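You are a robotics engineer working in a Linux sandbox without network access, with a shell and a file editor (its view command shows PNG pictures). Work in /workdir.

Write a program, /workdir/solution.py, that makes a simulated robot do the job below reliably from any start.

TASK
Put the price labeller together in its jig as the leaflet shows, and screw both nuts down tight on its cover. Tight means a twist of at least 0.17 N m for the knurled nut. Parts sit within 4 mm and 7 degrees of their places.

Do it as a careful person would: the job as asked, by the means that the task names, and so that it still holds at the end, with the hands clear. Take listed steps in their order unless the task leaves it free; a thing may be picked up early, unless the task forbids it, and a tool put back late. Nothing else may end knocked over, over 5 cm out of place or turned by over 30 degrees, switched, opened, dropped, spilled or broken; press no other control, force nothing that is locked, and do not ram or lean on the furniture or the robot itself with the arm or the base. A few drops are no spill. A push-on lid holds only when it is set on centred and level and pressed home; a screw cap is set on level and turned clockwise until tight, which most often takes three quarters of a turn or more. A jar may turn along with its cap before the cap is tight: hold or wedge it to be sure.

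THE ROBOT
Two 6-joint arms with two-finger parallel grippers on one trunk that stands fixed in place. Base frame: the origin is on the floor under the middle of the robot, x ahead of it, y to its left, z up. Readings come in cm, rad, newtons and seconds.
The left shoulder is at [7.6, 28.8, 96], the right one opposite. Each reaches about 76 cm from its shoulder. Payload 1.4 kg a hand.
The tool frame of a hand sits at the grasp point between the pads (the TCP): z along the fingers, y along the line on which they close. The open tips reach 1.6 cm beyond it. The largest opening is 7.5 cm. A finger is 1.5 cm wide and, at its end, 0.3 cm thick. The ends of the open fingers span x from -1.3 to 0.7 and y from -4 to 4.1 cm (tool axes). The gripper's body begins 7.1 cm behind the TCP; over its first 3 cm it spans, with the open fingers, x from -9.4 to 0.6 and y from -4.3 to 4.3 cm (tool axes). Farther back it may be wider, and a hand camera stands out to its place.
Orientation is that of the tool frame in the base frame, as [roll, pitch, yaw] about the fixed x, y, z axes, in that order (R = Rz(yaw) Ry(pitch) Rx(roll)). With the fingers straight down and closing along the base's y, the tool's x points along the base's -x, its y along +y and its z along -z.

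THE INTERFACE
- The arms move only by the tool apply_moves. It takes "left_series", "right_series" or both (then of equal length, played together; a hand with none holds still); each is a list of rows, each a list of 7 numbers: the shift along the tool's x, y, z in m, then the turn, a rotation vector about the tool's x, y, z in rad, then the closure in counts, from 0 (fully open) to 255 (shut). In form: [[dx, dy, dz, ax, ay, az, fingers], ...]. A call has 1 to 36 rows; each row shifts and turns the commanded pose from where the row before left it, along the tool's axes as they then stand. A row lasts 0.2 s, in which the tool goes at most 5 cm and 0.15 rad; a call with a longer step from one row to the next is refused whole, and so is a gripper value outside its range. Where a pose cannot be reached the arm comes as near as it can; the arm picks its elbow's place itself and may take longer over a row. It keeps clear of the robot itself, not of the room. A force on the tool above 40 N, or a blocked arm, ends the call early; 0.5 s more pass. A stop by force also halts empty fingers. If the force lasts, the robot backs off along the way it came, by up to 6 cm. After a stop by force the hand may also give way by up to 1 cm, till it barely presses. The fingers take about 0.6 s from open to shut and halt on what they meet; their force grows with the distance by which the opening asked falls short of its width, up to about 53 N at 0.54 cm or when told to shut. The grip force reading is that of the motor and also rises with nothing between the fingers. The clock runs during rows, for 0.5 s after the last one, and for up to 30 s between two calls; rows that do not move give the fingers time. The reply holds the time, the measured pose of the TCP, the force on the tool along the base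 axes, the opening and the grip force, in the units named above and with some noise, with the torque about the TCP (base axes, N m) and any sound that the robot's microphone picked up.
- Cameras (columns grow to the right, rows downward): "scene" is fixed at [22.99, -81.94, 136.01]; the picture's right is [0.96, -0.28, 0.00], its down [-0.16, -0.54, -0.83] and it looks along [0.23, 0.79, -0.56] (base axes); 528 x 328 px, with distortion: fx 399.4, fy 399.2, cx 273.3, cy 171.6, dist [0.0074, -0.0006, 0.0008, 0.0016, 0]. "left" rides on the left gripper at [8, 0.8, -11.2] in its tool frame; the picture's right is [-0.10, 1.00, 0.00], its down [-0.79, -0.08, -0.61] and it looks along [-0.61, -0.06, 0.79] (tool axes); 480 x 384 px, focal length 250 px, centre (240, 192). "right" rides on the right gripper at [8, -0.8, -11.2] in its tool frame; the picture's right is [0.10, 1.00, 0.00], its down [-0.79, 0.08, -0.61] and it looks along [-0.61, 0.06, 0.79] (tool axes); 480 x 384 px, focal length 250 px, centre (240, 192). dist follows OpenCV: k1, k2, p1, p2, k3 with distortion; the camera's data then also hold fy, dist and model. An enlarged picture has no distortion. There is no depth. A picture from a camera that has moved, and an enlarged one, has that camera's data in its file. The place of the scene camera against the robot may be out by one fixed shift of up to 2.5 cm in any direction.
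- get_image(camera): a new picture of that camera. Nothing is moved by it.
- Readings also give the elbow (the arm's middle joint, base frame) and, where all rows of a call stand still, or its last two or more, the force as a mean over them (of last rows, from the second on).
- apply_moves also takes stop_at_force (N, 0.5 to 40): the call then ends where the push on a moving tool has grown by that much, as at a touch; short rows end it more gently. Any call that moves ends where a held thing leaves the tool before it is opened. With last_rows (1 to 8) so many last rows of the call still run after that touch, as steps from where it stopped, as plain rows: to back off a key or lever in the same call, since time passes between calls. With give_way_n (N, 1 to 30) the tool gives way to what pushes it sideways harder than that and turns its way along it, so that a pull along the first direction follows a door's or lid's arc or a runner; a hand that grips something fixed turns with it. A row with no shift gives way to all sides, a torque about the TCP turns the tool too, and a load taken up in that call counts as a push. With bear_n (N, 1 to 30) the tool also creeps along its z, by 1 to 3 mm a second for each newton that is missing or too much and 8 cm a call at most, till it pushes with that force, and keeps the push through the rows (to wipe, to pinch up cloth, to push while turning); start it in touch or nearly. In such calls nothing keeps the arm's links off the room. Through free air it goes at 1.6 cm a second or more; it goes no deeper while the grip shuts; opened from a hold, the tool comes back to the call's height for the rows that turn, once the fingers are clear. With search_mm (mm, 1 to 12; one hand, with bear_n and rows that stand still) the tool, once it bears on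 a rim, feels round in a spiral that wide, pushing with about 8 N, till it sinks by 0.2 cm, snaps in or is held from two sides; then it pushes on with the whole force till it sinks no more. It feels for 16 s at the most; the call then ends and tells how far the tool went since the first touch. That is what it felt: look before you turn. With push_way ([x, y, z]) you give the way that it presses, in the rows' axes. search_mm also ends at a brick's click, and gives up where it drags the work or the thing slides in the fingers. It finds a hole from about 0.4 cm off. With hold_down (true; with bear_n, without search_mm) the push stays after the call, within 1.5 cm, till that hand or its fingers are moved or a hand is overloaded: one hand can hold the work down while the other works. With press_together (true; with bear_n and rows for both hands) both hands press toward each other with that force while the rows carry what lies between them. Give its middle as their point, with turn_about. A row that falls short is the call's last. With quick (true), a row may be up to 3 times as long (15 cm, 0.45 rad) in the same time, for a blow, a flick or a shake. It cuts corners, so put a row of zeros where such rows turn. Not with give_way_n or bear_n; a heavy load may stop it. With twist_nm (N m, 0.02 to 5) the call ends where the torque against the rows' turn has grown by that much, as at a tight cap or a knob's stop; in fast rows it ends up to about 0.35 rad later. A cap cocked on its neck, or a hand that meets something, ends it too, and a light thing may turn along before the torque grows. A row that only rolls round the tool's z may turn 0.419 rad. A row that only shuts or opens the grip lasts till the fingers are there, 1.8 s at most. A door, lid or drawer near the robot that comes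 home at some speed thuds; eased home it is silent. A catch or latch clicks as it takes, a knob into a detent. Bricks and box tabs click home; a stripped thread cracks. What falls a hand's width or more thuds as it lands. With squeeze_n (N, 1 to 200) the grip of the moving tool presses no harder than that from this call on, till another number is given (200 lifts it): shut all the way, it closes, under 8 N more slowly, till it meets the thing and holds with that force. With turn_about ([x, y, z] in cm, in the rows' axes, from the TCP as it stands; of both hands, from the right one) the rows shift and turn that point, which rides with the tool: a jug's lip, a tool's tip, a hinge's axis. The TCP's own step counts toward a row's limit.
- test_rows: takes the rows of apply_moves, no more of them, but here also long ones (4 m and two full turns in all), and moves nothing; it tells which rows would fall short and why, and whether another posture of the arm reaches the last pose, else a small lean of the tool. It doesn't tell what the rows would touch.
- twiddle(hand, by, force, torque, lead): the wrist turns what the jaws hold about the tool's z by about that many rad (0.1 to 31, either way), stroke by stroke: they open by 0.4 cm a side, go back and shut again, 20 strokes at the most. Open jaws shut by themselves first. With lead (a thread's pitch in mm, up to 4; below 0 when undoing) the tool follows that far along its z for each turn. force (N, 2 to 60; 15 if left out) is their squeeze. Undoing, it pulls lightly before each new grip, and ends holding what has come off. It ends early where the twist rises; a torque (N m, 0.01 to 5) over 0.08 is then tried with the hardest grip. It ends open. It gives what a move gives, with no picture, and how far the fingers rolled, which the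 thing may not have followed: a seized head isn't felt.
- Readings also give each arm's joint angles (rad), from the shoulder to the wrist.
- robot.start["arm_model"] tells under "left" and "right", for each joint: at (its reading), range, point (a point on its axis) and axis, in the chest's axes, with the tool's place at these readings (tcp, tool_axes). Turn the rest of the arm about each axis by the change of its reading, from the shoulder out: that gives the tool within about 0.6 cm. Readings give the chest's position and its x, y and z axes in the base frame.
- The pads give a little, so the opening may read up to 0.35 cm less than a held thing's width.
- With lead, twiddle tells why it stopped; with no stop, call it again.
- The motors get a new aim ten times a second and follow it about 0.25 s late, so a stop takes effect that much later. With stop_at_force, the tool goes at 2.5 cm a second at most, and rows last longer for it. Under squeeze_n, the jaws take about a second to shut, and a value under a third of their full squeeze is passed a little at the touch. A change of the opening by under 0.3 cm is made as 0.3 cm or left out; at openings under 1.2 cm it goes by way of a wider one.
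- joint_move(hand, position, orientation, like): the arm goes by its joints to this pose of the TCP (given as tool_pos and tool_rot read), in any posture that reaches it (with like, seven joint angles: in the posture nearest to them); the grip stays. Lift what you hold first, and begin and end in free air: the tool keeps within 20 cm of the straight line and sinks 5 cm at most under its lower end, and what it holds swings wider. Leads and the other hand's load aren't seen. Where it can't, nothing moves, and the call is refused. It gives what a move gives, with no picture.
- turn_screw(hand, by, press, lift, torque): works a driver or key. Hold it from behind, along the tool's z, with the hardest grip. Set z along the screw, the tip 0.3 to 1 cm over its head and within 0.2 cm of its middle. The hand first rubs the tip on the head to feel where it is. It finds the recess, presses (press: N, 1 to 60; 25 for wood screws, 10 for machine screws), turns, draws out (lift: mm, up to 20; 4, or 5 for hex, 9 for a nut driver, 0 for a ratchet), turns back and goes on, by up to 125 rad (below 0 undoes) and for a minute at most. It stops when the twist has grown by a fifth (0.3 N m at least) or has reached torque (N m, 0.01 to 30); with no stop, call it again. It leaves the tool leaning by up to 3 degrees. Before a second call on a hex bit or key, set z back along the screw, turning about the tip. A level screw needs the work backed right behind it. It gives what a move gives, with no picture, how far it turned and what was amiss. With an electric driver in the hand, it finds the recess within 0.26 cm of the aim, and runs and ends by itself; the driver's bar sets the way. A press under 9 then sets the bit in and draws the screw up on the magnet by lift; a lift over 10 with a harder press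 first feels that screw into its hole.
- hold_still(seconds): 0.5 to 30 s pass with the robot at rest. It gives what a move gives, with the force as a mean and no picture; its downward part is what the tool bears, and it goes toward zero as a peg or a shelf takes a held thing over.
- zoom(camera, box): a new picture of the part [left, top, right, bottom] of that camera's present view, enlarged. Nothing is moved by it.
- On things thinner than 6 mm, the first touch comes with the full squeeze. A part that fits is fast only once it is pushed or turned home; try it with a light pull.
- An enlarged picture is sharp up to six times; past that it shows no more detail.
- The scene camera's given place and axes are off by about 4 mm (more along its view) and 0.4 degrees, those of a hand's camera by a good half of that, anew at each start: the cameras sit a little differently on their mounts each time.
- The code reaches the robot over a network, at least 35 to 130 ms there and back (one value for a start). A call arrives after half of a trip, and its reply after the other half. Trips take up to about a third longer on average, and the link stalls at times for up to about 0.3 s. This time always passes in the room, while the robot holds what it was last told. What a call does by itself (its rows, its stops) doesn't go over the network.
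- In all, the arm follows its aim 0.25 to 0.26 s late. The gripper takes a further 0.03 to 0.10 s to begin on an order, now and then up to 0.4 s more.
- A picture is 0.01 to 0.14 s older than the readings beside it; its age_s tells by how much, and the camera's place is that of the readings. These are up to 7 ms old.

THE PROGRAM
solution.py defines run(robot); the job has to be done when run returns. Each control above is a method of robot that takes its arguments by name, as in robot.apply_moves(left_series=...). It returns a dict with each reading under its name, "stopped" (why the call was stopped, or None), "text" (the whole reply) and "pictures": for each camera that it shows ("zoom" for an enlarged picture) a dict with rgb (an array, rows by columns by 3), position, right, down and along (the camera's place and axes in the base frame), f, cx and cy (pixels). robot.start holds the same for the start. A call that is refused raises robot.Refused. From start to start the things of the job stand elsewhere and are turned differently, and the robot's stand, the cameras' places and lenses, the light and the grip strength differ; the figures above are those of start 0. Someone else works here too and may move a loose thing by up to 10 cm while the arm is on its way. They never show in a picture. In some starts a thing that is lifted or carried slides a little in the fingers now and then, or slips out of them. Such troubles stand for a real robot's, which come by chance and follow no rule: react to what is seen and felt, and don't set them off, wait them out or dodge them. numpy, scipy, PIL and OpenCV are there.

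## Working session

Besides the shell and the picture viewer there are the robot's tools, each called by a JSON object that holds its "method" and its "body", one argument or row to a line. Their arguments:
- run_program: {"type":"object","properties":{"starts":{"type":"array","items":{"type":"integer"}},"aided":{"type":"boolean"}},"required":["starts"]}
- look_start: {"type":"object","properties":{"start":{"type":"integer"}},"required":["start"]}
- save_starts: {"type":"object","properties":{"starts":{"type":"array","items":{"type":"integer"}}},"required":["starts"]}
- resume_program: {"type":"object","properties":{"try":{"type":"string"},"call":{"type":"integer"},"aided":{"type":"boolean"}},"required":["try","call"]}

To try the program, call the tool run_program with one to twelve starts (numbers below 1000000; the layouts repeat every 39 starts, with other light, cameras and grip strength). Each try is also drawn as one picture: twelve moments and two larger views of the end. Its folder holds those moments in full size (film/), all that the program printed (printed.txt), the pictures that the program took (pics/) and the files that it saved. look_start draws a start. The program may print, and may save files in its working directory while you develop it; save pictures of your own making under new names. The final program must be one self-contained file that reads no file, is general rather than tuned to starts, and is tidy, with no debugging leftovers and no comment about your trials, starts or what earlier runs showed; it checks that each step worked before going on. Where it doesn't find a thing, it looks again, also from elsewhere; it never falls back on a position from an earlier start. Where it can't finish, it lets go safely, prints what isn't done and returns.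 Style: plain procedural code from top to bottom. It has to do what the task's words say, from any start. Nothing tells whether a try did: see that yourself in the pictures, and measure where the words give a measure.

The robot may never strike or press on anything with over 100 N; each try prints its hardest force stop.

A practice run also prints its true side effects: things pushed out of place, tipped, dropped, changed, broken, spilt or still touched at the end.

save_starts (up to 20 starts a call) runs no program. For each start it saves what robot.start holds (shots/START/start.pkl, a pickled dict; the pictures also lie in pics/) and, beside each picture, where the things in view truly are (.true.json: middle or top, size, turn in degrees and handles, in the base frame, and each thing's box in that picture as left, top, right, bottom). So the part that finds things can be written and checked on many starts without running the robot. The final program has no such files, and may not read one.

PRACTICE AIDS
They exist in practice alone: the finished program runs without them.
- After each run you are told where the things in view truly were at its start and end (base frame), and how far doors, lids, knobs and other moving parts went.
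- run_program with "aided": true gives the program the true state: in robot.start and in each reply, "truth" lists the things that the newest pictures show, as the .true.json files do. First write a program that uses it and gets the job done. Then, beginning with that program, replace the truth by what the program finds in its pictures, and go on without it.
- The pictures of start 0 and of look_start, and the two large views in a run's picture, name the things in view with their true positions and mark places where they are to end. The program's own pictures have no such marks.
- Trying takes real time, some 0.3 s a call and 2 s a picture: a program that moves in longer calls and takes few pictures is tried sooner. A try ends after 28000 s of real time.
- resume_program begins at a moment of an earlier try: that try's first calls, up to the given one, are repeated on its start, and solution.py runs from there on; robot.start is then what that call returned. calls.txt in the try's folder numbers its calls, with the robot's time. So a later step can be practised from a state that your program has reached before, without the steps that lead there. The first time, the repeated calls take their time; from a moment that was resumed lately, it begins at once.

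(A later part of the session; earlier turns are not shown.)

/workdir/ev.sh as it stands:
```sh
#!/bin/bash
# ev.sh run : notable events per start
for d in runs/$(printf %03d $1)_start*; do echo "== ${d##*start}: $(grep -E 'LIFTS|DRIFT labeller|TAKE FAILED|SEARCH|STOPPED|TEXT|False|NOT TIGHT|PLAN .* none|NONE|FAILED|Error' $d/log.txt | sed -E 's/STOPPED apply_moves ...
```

{"method": "run_program", "body": {
  "starts": [166,167,168,169,170,171,172,173,174,175,176,177],
  "aided": true
}}

```text
start 166: the program ran to its end; ended at 591 s after 350 calls; force stops 0; side effects: gun lever is still touched; picture: runs/052_start166/film.png
truly, at the start (base frame, cm): label roll middle [65.9, 40.7, 75.1], turned -107.0 degrees; feed wheel middle [74.5, 24.5, 75.0], turned 19.0 degrees; ink roller middle [41.9, 1.1, 75.0], turned 50.0 degrees; print head middle [55.0, 30.5, 75.9], turned -90.0 degrees; return spring middle [36.1, 25.9, 74.6], turned -161.0 degrees; squeeze lever middle [39.2, 18.2, 75.8], turned 178.0 degrees; labeller cover middle [48.0, -39.6, 76.1], turned -92.0 degrees; knurled nut middle [63.0, -23.3, 74.6], turned -176.0 degrees; knurled nut middle [36.8, -20.0, 74.6], turned -98.0 degrees; labeller parts board middle [53.5, 26.0, 75.2], turned -90.0 degrees; labeller case middle [56.2, -3.9, 77.3], turned -90.0 degrees; labeller jig middle [56.0, -4.0, 75.2], turned -90.0 degrees; cover board middle [53.3, -35.1, 74.8], turned -91.0 degrees
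truly, at the end (base frame, cm): label roll middle [65.9, 40.7, 75.1], turned -107.0 degrees; feed wheel middle [53.4, 1.3, 76.7], turned 14.0 degrees; ink roller middle [53.4, 5.3, 76.7], turned 53.0 degrees; print head middle [57.3, 3.7, 76.8], turned -90.0 degrees; return spring middle [36.1, 25.9, 74.6], turned -161.0 degrees; squeeze lever middle [39.1, 18.0, 82.0], turned 179.0 degrees; labeller cover middle [48.0, -39.6, 76.1], turned -92.0 degrees; knurled nut middle [63.0, -23.3, 74.6], turned -176.0 degrees; knurled nut middle [36.8, -20.0, 74.6], turned -98.0 degrees; labeller parts board middle [53.5, 26.0, 75.2], turned -90.0 degrees; labeller case middle [56.2, -3.9, 77.3], turned -90.0 degrees; labeller jig middle [56.0, -4.0, 75.2], turned -90.0 degrees; bleach ticket middle [58.6, 57.2, 77.1], turned -90.0 degrees
truly, parts that move: yellow display tray left inner wall turns from 90 (shut) to 0 (open) degrees: 0 at the start, 0 to 0 on the way, 0 at the end; yellow display tray left front ear turns from 90 (shut) to 0 (open) degrees: 0 at the start, 0 to 0 on the way, 0 at the end; yellow display tray left outer wall turns from 90 (shut) to 0 (open) degrees: 0 at the start, 0 to 0 on the way, 0 at the end; yellow display tray left back ear turns from 90 (shut) to 0 (open) degrees: 0 at the start, 0 to 0 on the way, 0 at the end; yellow display tray left wall top turns from 90 (shut) to 0 (open) degrees: 0 at the start, 0 to 0 on the way, 0 at the end
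Traceback (most recent call last):
  File "/workdir/harness.py", line 113, in go
    try: body(Proxy(robot))
         ~~~~^^^^^^^^^^^^^^
  File "/workdir/src/z_run.py", line 57, in run
    clear_hands(scene)
    ~~~~~~~~~~~^^^^^^^
  File "/workdir/src/z_run.py", line 42, in clear_hands
    set_down(scene, arm, arm["haven"])
    ~~~~~~~~^^^^^^^^^^^^^^^^^^^^^^^^^^
  File "/workdir/src/h_do.py", line 258, in set_down
    if holding(arm) and not swing(arm, lifted(aimed)) and not approach(arm, shifted(aimed, 1.0 * UP)):
                            ~~~~~^^^^^^^^^^^^^^^^^^^^
  File "/workdir/src/d_arm.py", line 280, in swing
    return play(arm, paced(arm, best[1], 4.0 if arm["load"] is None else 2.5))
  File "/workdir/src/d_arm.py", line 146, in play
    for share in np.arange(1, count + 1) / count:
                 ~~~~~~~~~^^^^^^^^^^^^^^
numpy._core._exceptions._ArrayMemoryError: Unable to allocate 11.7 GiB for an array with shape (1570144160,) and data type int64

VERDICT head 1 roller 1 wheel 1 lever 303!! spring 415!! roll 438!! cover 367!! nut 132!! nut 132!! 350

start 167: the program ran to its end; ended at 2369 s after 1181 calls; force stops 0; side effects: none; picture: runs/052_start167/film.png
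truly, at the start (base frame, cm): label roll middle [67.6, 34.8, 75.1], turned 98.0 degrees; feed wheel middle [51.4, 21.3, 75.8], turned 95.0 degrees; ink roller middle [31.4, 17.6, 75.0], turned -59.0 degrees; print head middle [44.3, 32.9, 75.9], turned 19.0 degrees; return spring middle [60.2, 25.9, 74.6], turned -74.0 degrees; squeeze lever middle [25.7, 37.0, 75.0], turned -101.0 degrees; labeller cover middle [43.4, -32.3, 76.1], turned 0.0 degrees; knurled nut middle [44.6, -23.3, 75.4], turned -84.0 degrees; knurled nut middle [35.9, -16.5, 74.6], turned -23.0 degrees; labeller parts board middle [43.5, 31.0, 75.2], turned -90.0 degrees; labeller jig middle [46.0, 1.0, 75.2], turned -90.0 degrees; labeller case middle [46.2, 1.1, 77.3], turned -90.0 degrees; cover board middle [43.5, -29.0, 74.8], turned -90.0 degrees; labeller leaflet middle [73.9, -1.0, 87.3], turned -96.0 degrees
truly, at the end (base frame, cm): label roll middle [47.6, 2.6, 76.8], turned 60.0 degrees; feed wheel middle [43.4, 6.2, 76.7], turned 94.0 degrees; return spring middle [47.6, -4.6, 77.3], turned -90.0 degrees; squeeze lever middle [42.3, -3.8, 76.7], turned -91.0 degrees; labeller cover middle [46.2, 1.1, 78.4], turned -90.0 degrees; knurled nut middle [47.6, -9.2, 79.0], turned -68.0 degrees; knurled nut middle [49.6, 11.6, 79.0], turned -103.0 degrees; labeller parts board middle [43.5, 31.0, 75.2], turned -90.0 degrees; cover board middle [43.5, -29.0, 74.8], turned -90.0 degrees; bleach ticket middle [48.6, 62.2, 77.1], turned -90.0 degrees; cistern block box middle [56.0, -48.5, 78.1], turned -86.0 degrees; toilet cleaner ticket middle [53.4, 62.2, 77.1], turned -90.0 degrees; yellow display tray left front ear middle [51.1, -63.9, 74.1], turned to 0.0 degrees (shut 90.0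, open 0.0); small toilet cleaner bottle middle [61.6, 55.1, 82.9], turned 78.0 degrees; ticket board middle [51.0, 67.0, 75.0], turned -90.0 degrees; bathroom cleaner ticket middle [48.6, 71.8, 77.1], turned -90.0 degrees
truly, parts that move: yellow display tray left front ear turns from 90 (shut) to 0 (open) degrees: 0 at the start, 0 to 0 on the way, 0 at the end; yellow display tray left inner wall turns from 90 (shut) to 0 (open) degrees: 0 at the start, 0 to 0 on the way, 0 at the end; yellow display tray left back ear turns from 90 (shut) to 0 (open) degrees: 0 at the start, 0 to 0 on the way, 0 at the end; yellow display tray left wall top turns from 90 (shut) to 0 (open) degrees: 0 at the start, 0 to 0 on the way, 0 at the end
The labeller is put together and both nuts are tight.
VERDICT head 0 roller 1 wheel 1 lever 2 spring 1 roll 1 cover 1 nut 0 nut 0 1181

start 168: the program ran to its end; ended at 1777 s after 858 calls; force stops 0; side effects: none; picture: runs/052_start168/film.png
truly, at the start (base frame, cm): label roll middle [39.6, 12.3, 75.1], turned -166.0 degrees; feed wheel middle [56.1, 43.8, 75.0], turned 175.0 degrees; ink roller middle [69.8, 32.0, 75.0], turned 3.0 degrees; print head middle [48.7, 33.0, 75.9], turned -178.0 degrees; return spring middle [36.0, 38.8, 75.4], turned 24.0 degrees; squeeze lever middle [41.5, 32.1, 75.8], turned -96.0 degrees; labeller cover middle [54.4, -33.0, 76.1], turned 24.0 degrees; knurled nut middle [54.1, -16.2, 74.6], turned -102.0 degrees; knurled nut middle [39.8, -3.2, 74.6], turned -171.0 degrees; cover board middle [49.6, -31.3, 74.8], turned -82.0 degrees; labeller parts board middle [49.3, 28.0, 75.2], turned -95.0 degrees; cistern block box middle [66.0, -48.5, 78.1], turned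 -86.0 degrees; bleach ticket middle [58.6, 62.2, 77.1], turned -90.0 degrees; yellow display tray left front ear middle [61.1, -63.9, 74.1], turned to 0.0 degrees (shut 90.0, open 0.0)
truly, at the end (base frame, cm): label roll middle [57.6, 2.6, 76.8], turned -169.0 degrees; ink roller middle [53.3, 10.3, 76.7], turned -6.0 degrees; print head middle [57.4, 8.6, 76.8], turned -90.0 degrees; squeeze lever middle [52.3, -3.8, 76.7], turned -91.0 degrees; labeller cover middle [56.2, 1.1, 78.4], turned -90.0 degrees; knurled nut middle [57.6, -9.2, 79.0], turned -83.0 degrees; knurled nut middle [59.5, 11.6, 79.0], turned -150.0 degrees; cover board middle [49.6, -31.3, 74.8], turned -82.0 degrees; labeller parts board middle [49.3, 28.0, 75.2], turned -95.0 degrees
truly, parts that move: yellow display tray left front ear turns from 90 (shut) to 0 (open) degrees: 0 at the start, 0 to 0 on the way, 0 at the end; yellow display tray left inner wall turns from 90 (shut) to 0 (open) degrees: 0 at the start, 0 to 0 on the way, 0 at the end; yellow display tray left wall top turns from 90 (shut) to 0 (open) degrees: 0 at the start, 0 to 0 on the way, 0 at the end; yellow display tray left outer wall turns from 90 (shut) to 0 (open) degrees: 0 at the start, 0 to 0 on the way, 0 at the end
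The labeller is put together and both nuts are tight.
VERDICT head 1 roller 1 wheel 1 lever 2 spring 1 roll 1 cover 1 nut 0 nut 0 858

start 169: the program ran to its end; ended at 1738 s after 854 calls; force stops 0; side effects: none; picture: runs/052_start169/film.png
truly, at the start (base frame, cm): label roll middle [43.0, 37.0, 75.7], turned 115.0 degrees; feed wheel middle [66.5, 4.3, 75.0], turned -138.0 degrees; ink roller middle [34.5, 36.4, 75.0], turned 132.0 degrees; print head middle [55.0, 30.5, 75.9], turned -90.0 degrees; return spring middle [42.2, 14.4, 75.0], turned 84.0 degrees; squeeze lever middle [64.4, 24.2, 75.8], turned -41.0 degrees; labeller cover middle [51.7, -35.7, 76.1], turned 136.0 degrees; knurled nut middle [44.0, -14.9, 74.6], turned 161.0 degrees; knurled nut middle [42.2, 1.9, 74.6], turned 99.0 degrees; labeller parts board middle [53.5, 26.0, 75.2], turned -90.0 degrees; cover board middle [50.8, -33.8, 74.8], turned -84.0 degrees; labeller case middle [56.2, -3.9, 77.3], turned -90.0 degrees; labeller jig middle [56.0, -4.0, 75.2], turned -90.0 degrees; cistern block box middle [66.0, -53.5, 78.1], turned -86.0 degrees
truly, at the end (base frame, cm): feed wheel middle [53.4, 1.3, 76.7], turned -128.0 degrees; print head middle [57.3, 3.6, 76.8], turned -89.0 degrees; return spring middle [57.6, -9.5, 77.3], turned 90.0 degrees; squeeze lever middle [52.5, -8.8, 76.7], turned -89.0 degrees; labeller cover middle [56.1, -4.0, 78.4], turned -90.0 degrees; knurled nut middle [57.6, -14.2, 79.0], turned 99.0 degrees; knurled nut middle [59.6, 6.6, 79.0], turned 107.0 degrees; cover board middle [50.8, -33.8, 74.8], turned -84.0 degrees; labeller parts board middle [53.5, 26.0, 75.2], turned -90.0 degrees; bleach ticket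 middle [58.6, 57.2, 77.1], turned -90.0 degrees
truly, parts that move: yellow display tray left inner wall turns from 90 (shut) to 0 (open) degrees: 0 at the start, 0 to 0 on the way, 0 at the end; yellow display tray left wall top turns from 90 (shut) to 0 (open) degrees: 0 at the start, 0 to 0 on the way, 0 at the end; yellow display tray left front ear turns from 90 (shut) to 0 (open) degrees: 0 at the start, 0 to 0 on the way, 0 at the end; yellow display tray left outer wall turns from 90 (shut) to 0 (open) degrees: 0 at the start, 0 to 0 on the way, 0 at the end
The labeller is put together and both nuts are tight.
VERDICT head 1 roller 1 wheel 1 lever 0 spring 1 roll 1 cover 1 nut 0 nut 0 854

start 170: the program ran to its end; ended at 1807 s after 870 calls; force stops 0; side effects: none; picture: runs/052_start170/film.png
truly, at the start (base frame, cm): label roll middle [29.8, 33.2, 75.1], turned 162.0 degrees; feed wheel middle [71.6, 31.1, 75.0], turned 70.0 degrees; ink roller middle [59.5, 45.0, 75.0], turned 16.0 degrees; print head middle [51.8, 31.8, 75.9], turned 167.0 degrees; return spring middle [36.7, 17.0, 74.6], turned -167.0 degrees; squeeze lever middle [36.2, 11.4, 75.0], turned -11.0 degrees; labeller cover middle [46.9, -33.9, 76.1], turned 1.0 degrees; knurled nut middle [48.6, -21.1, 75.4], turned -57.0 degrees; knurled nut middle [64.0, -15.0, 74.6], turned 177.0 degrees; labeller parts board middle [48.5, 31.0, 75.2], turned -90.0 degrees; labeller jig middle [51.0, 1.0, 75.2], turned -90.0 degrees; labeller case middle [51.2, 1.1, 77.3], turned -90.0 degrees; cover board middle [46.9, -30.6, 74.8], turned -89.0 degrees
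truly, at the end (base frame, cm): feed wheel middle [48.4, 6.2, 76.7], turned 49.0 degrees; print head middle [52.4, 8.7, 76.8], turned -90.0 degrees; squeeze lever middle [47.6, -3.8, 76.7], turned -88.0 degrees; labeller cover middle [51.1, 1.0, 78.4], turned -90.0 degrees; knurled nut middle [52.6, -9.3, 79.0], turned -53.0 degrees; knurled nut middle [54.5, 11.5, 79.0], turned -149.0 degrees; cover board middle [46.9, -30.6, 74.8], turned -89.0 degrees; labeller parts board middle [48.5, 31.0, 75.2], turned -90.0 degrees; cistern block box middle [61.0, -48.5, 78.1], turned -86.0 degrees
truly, parts that move: yellow display tray left inner wall turns from 90 (shut) to 0 (open) degrees: 0 at the start, 0 to 0 on the way, 0 at the end; yellow display tray left outer wall turns from 90 (shut) to 0 (open) degrees: 0 at the start, 0 to 0 on the way, 0 at the end; yellow display tray left front ear turns from 90 (shut) to 0 (open) degrees: 0 at the start, 0 to 0 on the way, 0 at the end; yellow display tray left back ear turns from 90 (shut) to 0 (open) degrees: 0 at the start, 0 to 0 on the way, 0 at the end; yellow display tray left wall top turns from 90 (shut) to 0 (open) degrees: 0 at the start, 0 to 0 on the way, 0 at the end
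The labeller is put together and both nuts are tight.
VERDICT head 0 roller 1 wheel 1 lever 1 spring 1 roll 1 cover 1 nut 0 nut 0 870

start 171: the program ran to its end; ended at 2047 s after 956 calls; force stops 0; side effects: none; picture: runs/052_start171/film.png
truly, at the start (base frame, cm): label roll middle [74.2, 32.8, 75.1], turned 157.0 degrees; feed wheel middle [31.0, 7.1, 75.0], turned 3.0 degrees; ink roller middle [34.9, 15.2, 75.0], turned -61.0 degrees; print head middle [48.2, 35.5, 75.9], turned 92.0 degrees; return spring middle [33.9, 17.2, 74.6], turned -177.0 degrees; squeeze lever middle [43.6, 25.9, 75.8], turned -73.0 degrees; labeller cover middle [47.8, -33.1, 76.1], turned 2.0 degrees; knurled nut middle [35.2, -13.7, 74.6], turned 110.0 degrees; knurled nut middle [34.2, -25.2, 75.4], turned 167.0 degrees; labeller parts board middle [46.1, 34.1, 75.2], turned -91.0 degrees; labeller jig middle [51.0, 1.0, 75.2], turned -90.0 degrees; cover board middle [47.7, -29.8, 74.8], turned -88.0 degrees; labeller case middle [51.2, 1.1, 77.3], turned -90.0 degrees
truly, at the end (base frame, cm): label roll middle [52.5, 2.7, 76.8], turned 165.0 degrees; squeeze lever middle [47.5, -3.7, 76.7], turned -89.0 degrees; labeller cover middle [51.2, 1.0, 78.4], turned -89.0 degrees; knurled nut middle [54.5, 11.6, 79.0], turned 149.0 degrees; knurled nut middle [52.6, -9.2, 79.0], turned 167.0 degrees; labeller parts board middle [46.1, 34.1, 75.2], turned -91.0 degrees; cover board middle [47.7, -29.8, 74.8], turned -88.0 degrees; cistern block box middle [61.0, -48.5, 78.1], turned -86.0 degrees; yellow display tray left front ear middle [56.1, -63.9, 74.1], turned to 0.0 degrees (shut 90.0, open 0.0)
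truly, parts that move: yellow display tray left front ear turns from 90 (shut) to 0 (open) degrees: 0 at the start, 0 to 0 on the way, 0 at the end; yellow display tray left inner wall turns from 90 (shut) to 0 (open) degrees: 0 at the start, 0 to 0 on the way, 0 at the end; yellow display tray left wall top turns from 90 (shut) to 0 (open) degrees: 0 at the start, 0 to 0 on the way, 0 at the end; yellow display tray left outer wall turns from 90 (shut) to 0 (open) degrees: 0 at the start, 0 to 0 on the way, 0 at the end; yellow display tray left back ear turns from 90 (shut) to 0 (open) degrees: 0 at the start, 0 to 0 on the way, 0 at the end
The labeller is put together and both nuts are tight.
VERDICT head 1 roller 1 wheel 1 lever 0 spring 1 roll 1 cover 1 nut 0 nut 0 956

start 172: the program ran to its end; ended at 1990 s after 898 calls; force stops 1, the hardest at 40 N; side effects: none; picture: runs/052_start172/film.png
truly, at the start (base frame, cm): label roll middle [70.6, 39.6, 75.1], turned 115.0 degrees; feed wheel middle [23.4, 7.3, 75.0], turned 137.0 degrees; ink roller middle [38.0, 35.9, 75.8], turned -130.0 degrees; print head middle [47.3, 31.6, 75.9], turned 95.0 degrees; return spring middle [59.8, 26.0, 74.6], turned -103.0 degrees; squeeze lever middle [24.3, 33.7, 75.0], turned 103.0 degrees; labeller cover middle [41.9, -32.5, 76.1], turned 6.0 degrees; knurled nut middle [40.3, -22.4, 75.4], turned -107.0 degrees; knurled nut middle [30.2, -3.5, 74.6], turned -80.0 degrees; labeller parts board middle [43.5, 31.0, 75.2], turned -90.0 degrees; labeller jig middle [46.0, 1.0, 75.2], turned -90.0 degrees; labeller case middle [46.2, 1.1, 77.3], turned -90.0 degrees; cover board middle [41.6, -29.2, 74.8], turned -84.0 degrees
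truly, at the end (base frame, cm): label roll middle [47.5, 2.8, 76.8], turned 74.0 degrees; print head middle [47.3, 8.7, 76.8], turned -90.0 degrees; return spring middle [47.6, -4.4, 77.3], turned -90.0 degrees; squeeze lever middle [42.4, -3.7, 76.7], turned -90.0 degrees; labeller cover middle [46.2, 1.1, 78.4], turned -90.0 degrees; knurled nut middle [47.6, -9.1, 79.0], turned -93.0 degrees; knurled nut middle [49.5, 11.7, 79.0], turned -68.0 degrees; cover board middle [41.6, -29.2, 74.8], turned -84.0 degrees; labeller parts board middle [43.4, 31.0, 75.2], turned -90.0 degrees; cistern block box middle [56.0, -48.5, 78.1], turned -86.0 degrees; bleach ticket middle [48.6, 62.2, 77.1], turned -90.0 degrees; yellow display tray left front ear middle [51.1, -63.9, 74.1], turned to 0.0 degrees (shut 90.0, open 0.0); toilet cleaner ticket middle [53.4, 62.2, 77.1], turned -90.0 degrees; small toilet cleaner bottle middle [61.6, 55.1, 82.9], turned 78.0 degrees; ticket board middle [51.0, 67.0, 75.0], turned -90.0 degrees; cistern block box middle [65.0, -48.0, 78.1], turned -96.0 degrees
truly, parts that move: yellow display tray left front ear turns from 90 (shut) to 0 (open) degrees: 0 at the start, 0 to 0 on the way, 0 at the end; yellow display tray left outer wall turns from 90 (shut) to 0 (open) degrees: 0 at the start, 0 to 0 on the way, 0 at the end; yellow display tray left inner wall turns from 90 (shut) to 0 (open) degrees: 0 at the start, 0 to 0 on the way, 0 at the end; yellow display tray left back ear turns from 90 (shut) to 0 (open) degrees: 0 at the start, 0 to 0 on the way, 0 at the end; yellow display tray left wall top turns from 90 (shut) to 0 (open) degrees: 0 at the start, 0 to 0 on the way, 0 at the end
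The labeller is put together and both nuts are tight.
VERDICT head 1 roller 1 wheel 1 lever 1 spring 1 roll 1 cover 0 nut 0 nut 0 898

start 173: the program ran to its end; ended at 1654 s after 786 calls; force stops 0; side effects: none; picture: runs/052_start173/film.png
truly, at the start (base frame, cm): label roll middle [52.5, 34.6, 75.9], turned -54.0 degrees; feed wheel middle [68.3, 28.9, 75.0], turned -166.0 degrees; ink roller middle [52.0, 21.7, 75.8], turned -154.0 degrees; print head middle [42.7, 21.6, 75.9], turned 24.0 degrees; return spring middle [25.8, 34.1, 74.6], turned -84.0 degrees; squeeze lever middle [34.1, 38.1, 75.0], turned 12.0 degrees; labeller cover middle [42.9, -37.1, 76.1], turned 1.0 degrees; knurled nut middle [30.3, -12.3, 74.6], turned -145.0 degrees; knurled nut middle [55.9, -27.3, 75.4], turned 178.0 degrees; labeller case middle [46.2, -3.9, 77.3], turned -90.0 degrees; labeller jig middle [46.0, -4.0, 75.2], turned -90.0 degrees; bleach ticket middle [48.6, 57.2, 77.1], turned -90.0 degrees; cover board middle [42.9, -33.8, 74.8], turned -89.0 degrees; toilet cleaner ticket middle [53.4, 57.2, 77.1], turned -90.0 degrees; bathroom cleaner ticket middle [48.6, 66.8, 77.1], turned -90.0 degrees; labeller parts board middle [43.4, 25.8, 75.2], turned -91.0 degrees
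truly, at the end (base frame, cm): label roll middle [47.6, -2.2, 76.8], turned -74.0 degrees; feed wheel middle [43.3, 1.3, 76.7], turned -170.0 degrees; ink roller middle [43.3, 5.4, 76.7], turned -172.0 degrees; print head middle [47.3, 3.8, 76.8], turned -90.0 degrees; squeeze lever middle [42.5, -8.7, 76.7], turned -89.0 degrees; labeller cover middle [46.2, -3.9, 78.4], turned -89.0 degrees; knurled nut middle [49.5, 6.7, 79.0], turned -126.0 degrees; knurled nut middle [47.6, -14.2, 79.0], turned -172.0 degrees; cover board middle [42.9, -33.8, 74.8], turned -89.0 degrees; bleach ticket middle [48.6, 57.2, 77.1], turned -90.0 degrees; labeller parts board middle [43.4, 25.8, 75.2], turned -91.0 degrees; toilet cleaner ticket middle [53.4, 57.2, 77.1], turned -90.0 degrees; cistern block box middle [56.0, -53.5, 78.1], turned -86.0 degrees; bathroom cleaner ticket middle [48.6, 66.8, 77.1], turned -90.0 degrees; ticket board middle [51.0, 62.0, 75.0], turned -90.0 degrees; small toilet cleaner bottle middle [61.6, 50.1, 82.9], turned 78.0 degrees
truly, parts that move: yellow display tray left inner wall turns from 90 (shut) to 0 (open) degrees: 0 at the start, 0 to 0 on the way, 0 at the end; yellow display tray left back ear turns from 90 (shut) to 0 (open) degrees: 0 at the start, 0 to 0 on the way, 0 at the end; yellow display tray left wall top turns from 90 (shut) to 0 (open) degrees: 0 at the start, 0 to 0 on the way, 0 at the end; yellow display tray left outer wall turns from 90 (shut) to 0 (open) degrees: 0 at the start, 0 to 0 on the way, 0 at the end; yellow display tray left front ear turns from 90 (shut) to 0 (open) degrees: 0 at the start, 0 to 0 on the way, 0 at the end
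The labeller is put together and both nuts are tight.
VERDICT head 1 roller 1 wheel 1 lever 0 spring 1 roll 1 cover 0 nut 0 nut 0 786

start 174: the program ran to its end; ended at 1500 s after 740 calls; force stops 0; side effects: none; picture: runs/052_start174/film.png
truly, at the start (base frame, cm): label roll middle [54.5, 45.4, 75.1], turned 107.0 degrees; feed wheel middle [45.3, 23.8, 75.8], turned -14.0 degrees; ink roller middle [30.0, 28.3, 75.0], turned -101.0 degrees; print head middle [50.0, 35.5, 75.9], turned -90.0 degrees; return spring middle [38.5, 24.3, 75.4], turned 51.0 degrees; squeeze lever middle [74.9, 28.0, 75.0], turned 33.0 degrees; labeller cover middle [43.2, -28.6, 76.1], turned 172.0 degrees; knurled nut middle [36.2, -17.6, 75.4], turned 24.0 degrees; knurled nut middle [36.3, 2.9, 74.6], turned -52.0 degrees; labeller parts board middle [48.5, 31.0, 75.2], turned -90.0 degrees; labeller case middle [51.2, 1.1, 77.3], turned -90.0 degrees; labeller jig middle [51.0, 1.0, 75.2], turned -90.0 degrees; cover board middle [47.9, -25.6, 74.8], turned -94.0 degrees
truly, at the end (base frame, cm): feed wheel middle [48.3, 6.3, 76.7], turned -18.0 degrees; squeeze lever middle [47.6, -3.8, 76.7], turned -88.0 degrees; labeller cover middle [51.1, 1.1, 78.4], turned -90.0 degrees; knurled nut middle [52.6, -9.2, 79.6], turned 22.0 degrees; knurled nut middle [54.5, 11.7, 79.0], turned -27.0 degrees; labeller parts board middle [48.5, 31.0, 75.2], turned -90.0 degrees; cover board middle [47.9, -25.6, 74.8], turned -94.0 degrees; bleach ticket middle [53.6, 62.2, 77.1], turned -90.0 degrees; cistern block box middle [61.0, -48.5, 78.1], turned -86.0 degrees; toilet cleaner ticket middle [58.4, 62.2, 77.1], turned -90.0 degrees
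truly, parts that move: yellow display tray left inner wall turns from 90 (shut) to 0 (open) degrees: 0 at the start, 0 to 0 on the way, 0 at the end; yellow display tray left outer wall turns from 90 (shut) to 0 (open) degrees: 0 at the start, 0 to 0 on the way, 0 at the end; yellow display tray left back ear turns from 90 (shut) to 0 (open) degrees: 0 at the start, 0 to 0 on the way, 0 at the end; yellow display tray left wall top turns from 90 (shut) to 0 (open) degrees: 0 at the start, 0 to 0 on the way, 0 at the end; yellow display tray left front ear turns from 90 (shut) to 0 (open) degrees: 0 at the start, 0 to 0 on the way, 0 at the end
Not done: 1 of the two nuts could not be screwed down tight.
VERDICT head 1 roller 1 wheel 1 lever 2 spring 1 roll 1 cover 1 nut 18!! nut 0 740

start 175: the program ran to its end; ended at 1696 s after 788 calls; force stops 0; side effects: none; picture: runs/052_start175/film.png
truly, at the start (base frame, cm): label roll middle [29.9, 7.9, 75.1], turned -113.0 degrees; feed wheel middle [39.3, 43.0, 75.0], turned -149.0 degrees; ink roller middle [45.2, 21.7, 75.8], turned 9.0 degrees; print head middle [39.0, 27.5, 75.9], turned -29.0 degrees; return spring middle [31.9, 42.8, 74.6], turned 163.0 degrees; squeeze lever middle [51.0, 37.6, 75.8], turned -47.0 degrees; labeller cover middle [42.9, -29.5, 76.1], turned -3.0 degrees; knurled nut middle [33.5, -17.5, 75.4], turned -10.0 degrees; knurled nut middle [57.4, -4.3, 74.6], turned 129.0 degrees; labeller parts board middle [41.0, 30.0, 75.2], turned -89.0 degrees; labeller jig middle [46.0, 1.0, 75.2], turned -90.0 degrees; cover board middle [43.1, -26.2, 74.8], turned -93.0 degrees; labeller case middle [46.2, 1.1, 77.3], turned -90.0 degrees; labeller leaflet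 middle [71.7, -3.2, 87.3], turned -93.0 degrees
truly, at the end (base frame, cm): ink roller middle [43.3, 10.4, 76.7], turned -2.0 degrees; squeeze lever middle [42.4, -3.7, 76.7], turned -90.0 degrees; labeller cover middle [46.2, 1.1, 78.4], turned -89.0 degrees; knurled nut middle [47.6, -9.2, 79.0], turned -13.0 degrees; knurled nut middle [49.5, 11.6, 79.0], turned 139.0 degrees; labeller parts board middle [41.0, 30.0, 75.2], turned -89.0 degrees; cover board middle [43.1, -26.2, 74.8], turned -93.0 degrees; cistern block box middle [56.0, -48.5, 78.1], turned -86.0 degrees; yellow display tray left front ear middle [51.1, -63.9, 74.1], turned to 0.0 degrees (shut 90.0, open 0.0)
truly, parts that move: yellow display tray left front ear turns from 90 (shut) to 0 (open) degrees: 0 at the start, 0 to 0 on the way, 0 at the end; yellow display tray left inner wall turns from 90 (shut) to 0 (open) degrees: 0 at the start, 0 to 0 on the way, 0 at the end; yellow display tray left outer wall turns from 90 (shut) to 0 (open) degrees: 0 at the start, 0 to 0 on the way, 0 at the end; yellow display tray left wall top turns from 90 (shut) to 0 (open) degrees: 0 at the start, 0 to 0 on the way, 0 at the end
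The labeller is put together and both nuts are tight.
VERDICT head 1 roller 1 wheel 1 lever 1 spring 1 roll 1 cover 0 nut 0 nut 0 788

start 176: the program ran to its end; ended at 1906 s after 907 calls; force stops 0; side effects: none; picture: runs/052_start176/film.png
truly, at the start (base frame, cm): label roll middle [42.8, 32.5, 75.5], turned -90.0 degrees; feed wheel middle [25.0, 8.0, 75.0], turned -65.0 degrees; ink roller middle [30.5, 6.0, 75.0], turned -171.0 degrees; print head middle [44.2, 19.5, 75.9], turned 1.0 degrees; return spring middle [50.9, 9.1, 75.2], turned 91.0 degrees; squeeze lever middle [34.7, 23.5, 75.8], turned -148.0 degrees; labeller cover middle [41.8, -44.4, 76.1], turned -8.0 degrees; knurled nut middle [56.9, -15.7, 74.6], turned -98.0 degrees; knurled nut middle [30.7, -4.9, 74.6], turned 107.0 degrees; labeller case middle [46.2, -8.9, 77.3], turned -90.0 degrees; labeller jig middle [46.0, -9.0, 75.2], turned -90.0 degrees; labeller parts board middle [43.6, 20.0, 75.2], turned -91.0 degrees; cover board middle [42.3, -41.1, 74.8], turned -98.0 degrees; labeller leaflet middle [73.0, -13.2, 87.3], turned -87.0 degrees
truly, at the end (base frame, cm): print head middle [47.4, -1.2, 76.8], turned -90.0 degrees; return spring middle [47.6, -14.4, 77.3], turned 90.0 degrees; squeeze lever middle [42.5, -13.8, 76.7], turned -89.0 degrees; labeller cover middle [46.2, -8.9, 78.4], turned -90.0 degrees; knurled nut middle [47.6, -19.1, 79.0], turned -100.0 degrees; knurled nut middle [49.6, 1.7, 79.0], turned 99.0 degrees; cover board middle [42.3, -41.1, 74.8], turned -98.0 degrees; labeller parts board middle [43.6, 20.0, 75.2], turned -91.0 degrees; cistern block box middle [56.0, -58.5, 78.1], turned -86.0 degrees; small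 toilet cleaner bottle middle [61.6, 45.1, 82.9], turned 78.0 degrees; small floor cleaner bottle middle [61.6, 54.0, 82.9], turned -100.0 degrees
truly, parts that move: yellow display tray left inner wall turns from 90 (shut) to 0 (open) degrees: 0 at the start, 0 to 0 on the way, 0 at the end; yellow display tray left front ear turns from 90 (shut) to 0 (open) degrees: 0 at the start, 0 to 0 on the way, 0 at the end; yellow display tray left back ear turns from 90 (shut) to 0 (open) degrees: 0 at the start, 0 to 0 on the way, 0 at the end; yellow display tray left wall top turns from 90 (shut) to 0 (open) degrees: 0 at the start, 0 to 0 on the way, 0 at the end; yellow display tray left outer wall turns from 90 (shut) to 0 (open) degrees: 0 at the start, 0 to 0 on the way, 0 at the end
The labeller is put together and both nuts are tight.
VERDICT head 0 roller 1 wheel 1 lever 1 spring 1 roll 1 cover 0 nut 0 nut 0 907

start 177: the program ran to its end; ended at 1906 s after 907 calls; force stops 0; side effects: none; picture: runs/052_start177/film.png
truly, at the start (base frame, cm): label roll middle [42.7, 4.5, 75.6], turned -54.0 degrees; feed wheel middle [60.8, 18.9, 75.8], turned -118.0 degrees; ink roller middle [38.5, -8.6, 75.0], turned 105.0 degrees; print head middle [54.7, 14.2, 75.9], turned 132.0 degrees; return spring middle [33.5, 18.6, 74.6], turned 71.0 degrees; squeeze lever middle [33.9, 0.2, 75.0], turned -108.0 degrees; labeller cover middle [53.1, -48.7, 76.1], turned 2.0 degrees; knurled nut middle [36.1, -26.9, 74.6], turned -113.0 degrees; knurled nut middle [36.5, -16.8, 74.6], turned -155.0 degrees; bleach ticket middle [58.6, 47.2, 77.1], turned -90.0 degrees; bathroom cleaner ticket middle [58.6, 56.8, 77.1], turned -90.0 degrees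; toilet cleaner ticket middle [63.4, 47.2, 77.1], turned -90.0 degrees; ticket board middle [61.0, 52.0, 75.0], turned -90.0 degrees; labeller jig middle [56.0, -14.0, 75.2], turned -90.0 degrees; labeller case middle [56.2, -13.9, 77.3], turned -90.0 degrees; labeller parts board middle [53.5, 16.0, 75.2], turned -90.0 degrees
truly, at the end (base frame, cm): label roll middle [57.6, -12.3, 76.8], turned -22.0 degrees; feed wheel middle [53.4, -8.7, 76.7], turned -117.0 degrees; ink roller middle [53.4, -4.7, 76.7], turned 101.0 degrees; print head middle [57.3, -6.3, 76.8], turned -90.0 degrees; squeeze lever middle [52.4, -18.9, 76.7], turned -90.0 degrees; labeller cover middle [56.2, -14.1, 78.4], turned -90.0 degrees; knurled nut middle [57.6, -24.3, 79.0], turned -122.0 degrees; knurled nut middle [59.6, -3.4, 79.0], turned -163.0 degrees; cover board middle [53.1, -45.4, 74.8], turned -88.0 degrees; bleach ticket middle [58.6, 47.2, 77.1], turned -90.0 degrees; bathroom cleaner ticket middle [58.6, 56.8, 77.1], turned -90.0 degrees
truly, parts that move: yellow display tray left inner wall turns from 90 (shut) to 0 (open) degrees: 0 at the start, 0 to 0 on the way, 0 at the end; yellow display tray left wall top turns from 90 (shut) to 0 (open) degrees: 0 at the start, 0 to 0 on the way, 0 at the end; yellow display tray left front ear turns from 90 (shut) to 0 (open) degrees: 0 at the start, 0 to 0 on the way, 0 at the end; yellow display tray left outer wall turns from 90 (shut) to 0 (open) degrees: 0 at the start, 0 to 0 on the way, 0 at the end
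The labeller is put together and both nuts are tight.
VERDICT head 1 roller 1 wheel 1 lever 1 spring 1 roll 1 cover 1 nut 0 nut 0 907
```

```bash
cd /workdir && cp /tmp/final3.py solution.py; ./ev.sh 52 8; grep -h SURVEY runs/052_start*/log.txt | grep -v '\[\]' | cut -c1-150
```

```text
== 166: [327] insert False;numpy._core._exceptions._ArrayMemoryError: Unable ;
== 167: [319] insert False;[405] insert False;[423] SEARCH lever True;[837] STOP the held thing left th;[855] SEARCH nut True;[868] STOP the held thing left th;[919] SEARCH nut True;
== 168: 
== 169: [458] STOP the held thing left th;[458] pick nut False;[473] SEARCH nut True;
== 170: [343] STOP the held thing left th;[343] pick roll False;
== 171: [197] sight roller 0.12 NONE;[199] sight roller 0.25 NONE;[201] sight roller 0.21 NONE;[201] TAKE FAILED roller;[201] pick roller False;[212] SEARCH roller True;[357] STOP the held thing left th;[357] TEXT ['heard: thud'];
== 172: [355] SEARCH spring True;[366] TAKE FAILED spring;[366] pick spring False;[368] STOP the force on the tool ;
== 173: [442] DRIFT labeller cover [ 46.1 -4.1 78.4 -90. ];
== 174: [311] SEARCH lever True;[539] NOT TIGHT [([52.6, -9.2, 79.6], 22.0, 0), ([;[625] STOP the torque grew by the;
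== 175: 
== 176: [325] insert False;
== 177: [378] STOP the held thing left th;[397] SEARCH roll True;
[177] SURVEY ['spring unfound']
[177] SURVEY ['lever unfound']
```

```bash
cd /workdir; ls; wc -l src/*.py solution.py; cmp solution.py /tmp/final3.py; ls runs | tail -15
```

```text
__pycache__
build.sh
cal0.pkl
cal1.pkl
case1.pkl
case2.pkl
casefit.py
dev.py
dev_drop.py
dev_full.py
dev_head.py
dev_probe.py
devboot.py
e1.py
e2.py
e3.py
ev.sh
harness.py
head_labels.pkl
kin.py
lg.sh
lib.py
mont.py
partfit.py
pics
pl.py
plot.py
runs
shots
solution.py
src
start0
sub.py
sv.py
t1.py
t10.py
t11.py
t12.py
t13.py
t14.py
t15.py
t16.py
t17.py
t2.py
t20.py
t21.py
t22.py
t23.py
t24.py
t25.py
t26.py
t3.py
t30.py
t31.py
t32.py
t33.py
t34.py
t35.py
t36.py
t37.py
t38.py
t39.py
t4.py
t40.py
t41.py
t42.py
t43.py
t44.py
t45.py
t5.py
t50.py
t51.py
t52.py
t53.py
t54.py
t55.py
t56.py
t57.py
t58.py
t6.py
t60.py
t61.py
t62.py
t63.py
t64.py
t65.py
t66.py
t67.py
t68.py
t7.py
t8.py
t9.py
th.py
th_eval.py
tr.py
vis.py
vv.py
x.py
   211 src/a_geometry.py
   211 src/b_shapes.py
   154 src/c_fit.py
    43 src/c_room.py
   316 src/d_arm.py
   128 src/e_jig.py
   576 src/f_find.py
   283 src/g_plan.py
   327 src/h_do.py
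   116 src/i_nuts.py
    43 src/y_scene.py
    58 src/z_run.py
  2473 solution.py
  4939 total
051_start164
051_start165
051_start34
052_start166
052_start167
052_start168
052_start169
052_start170
052_start171
052_start172
052_start173
052_start174
052_start175
052_start176
052_start177
```

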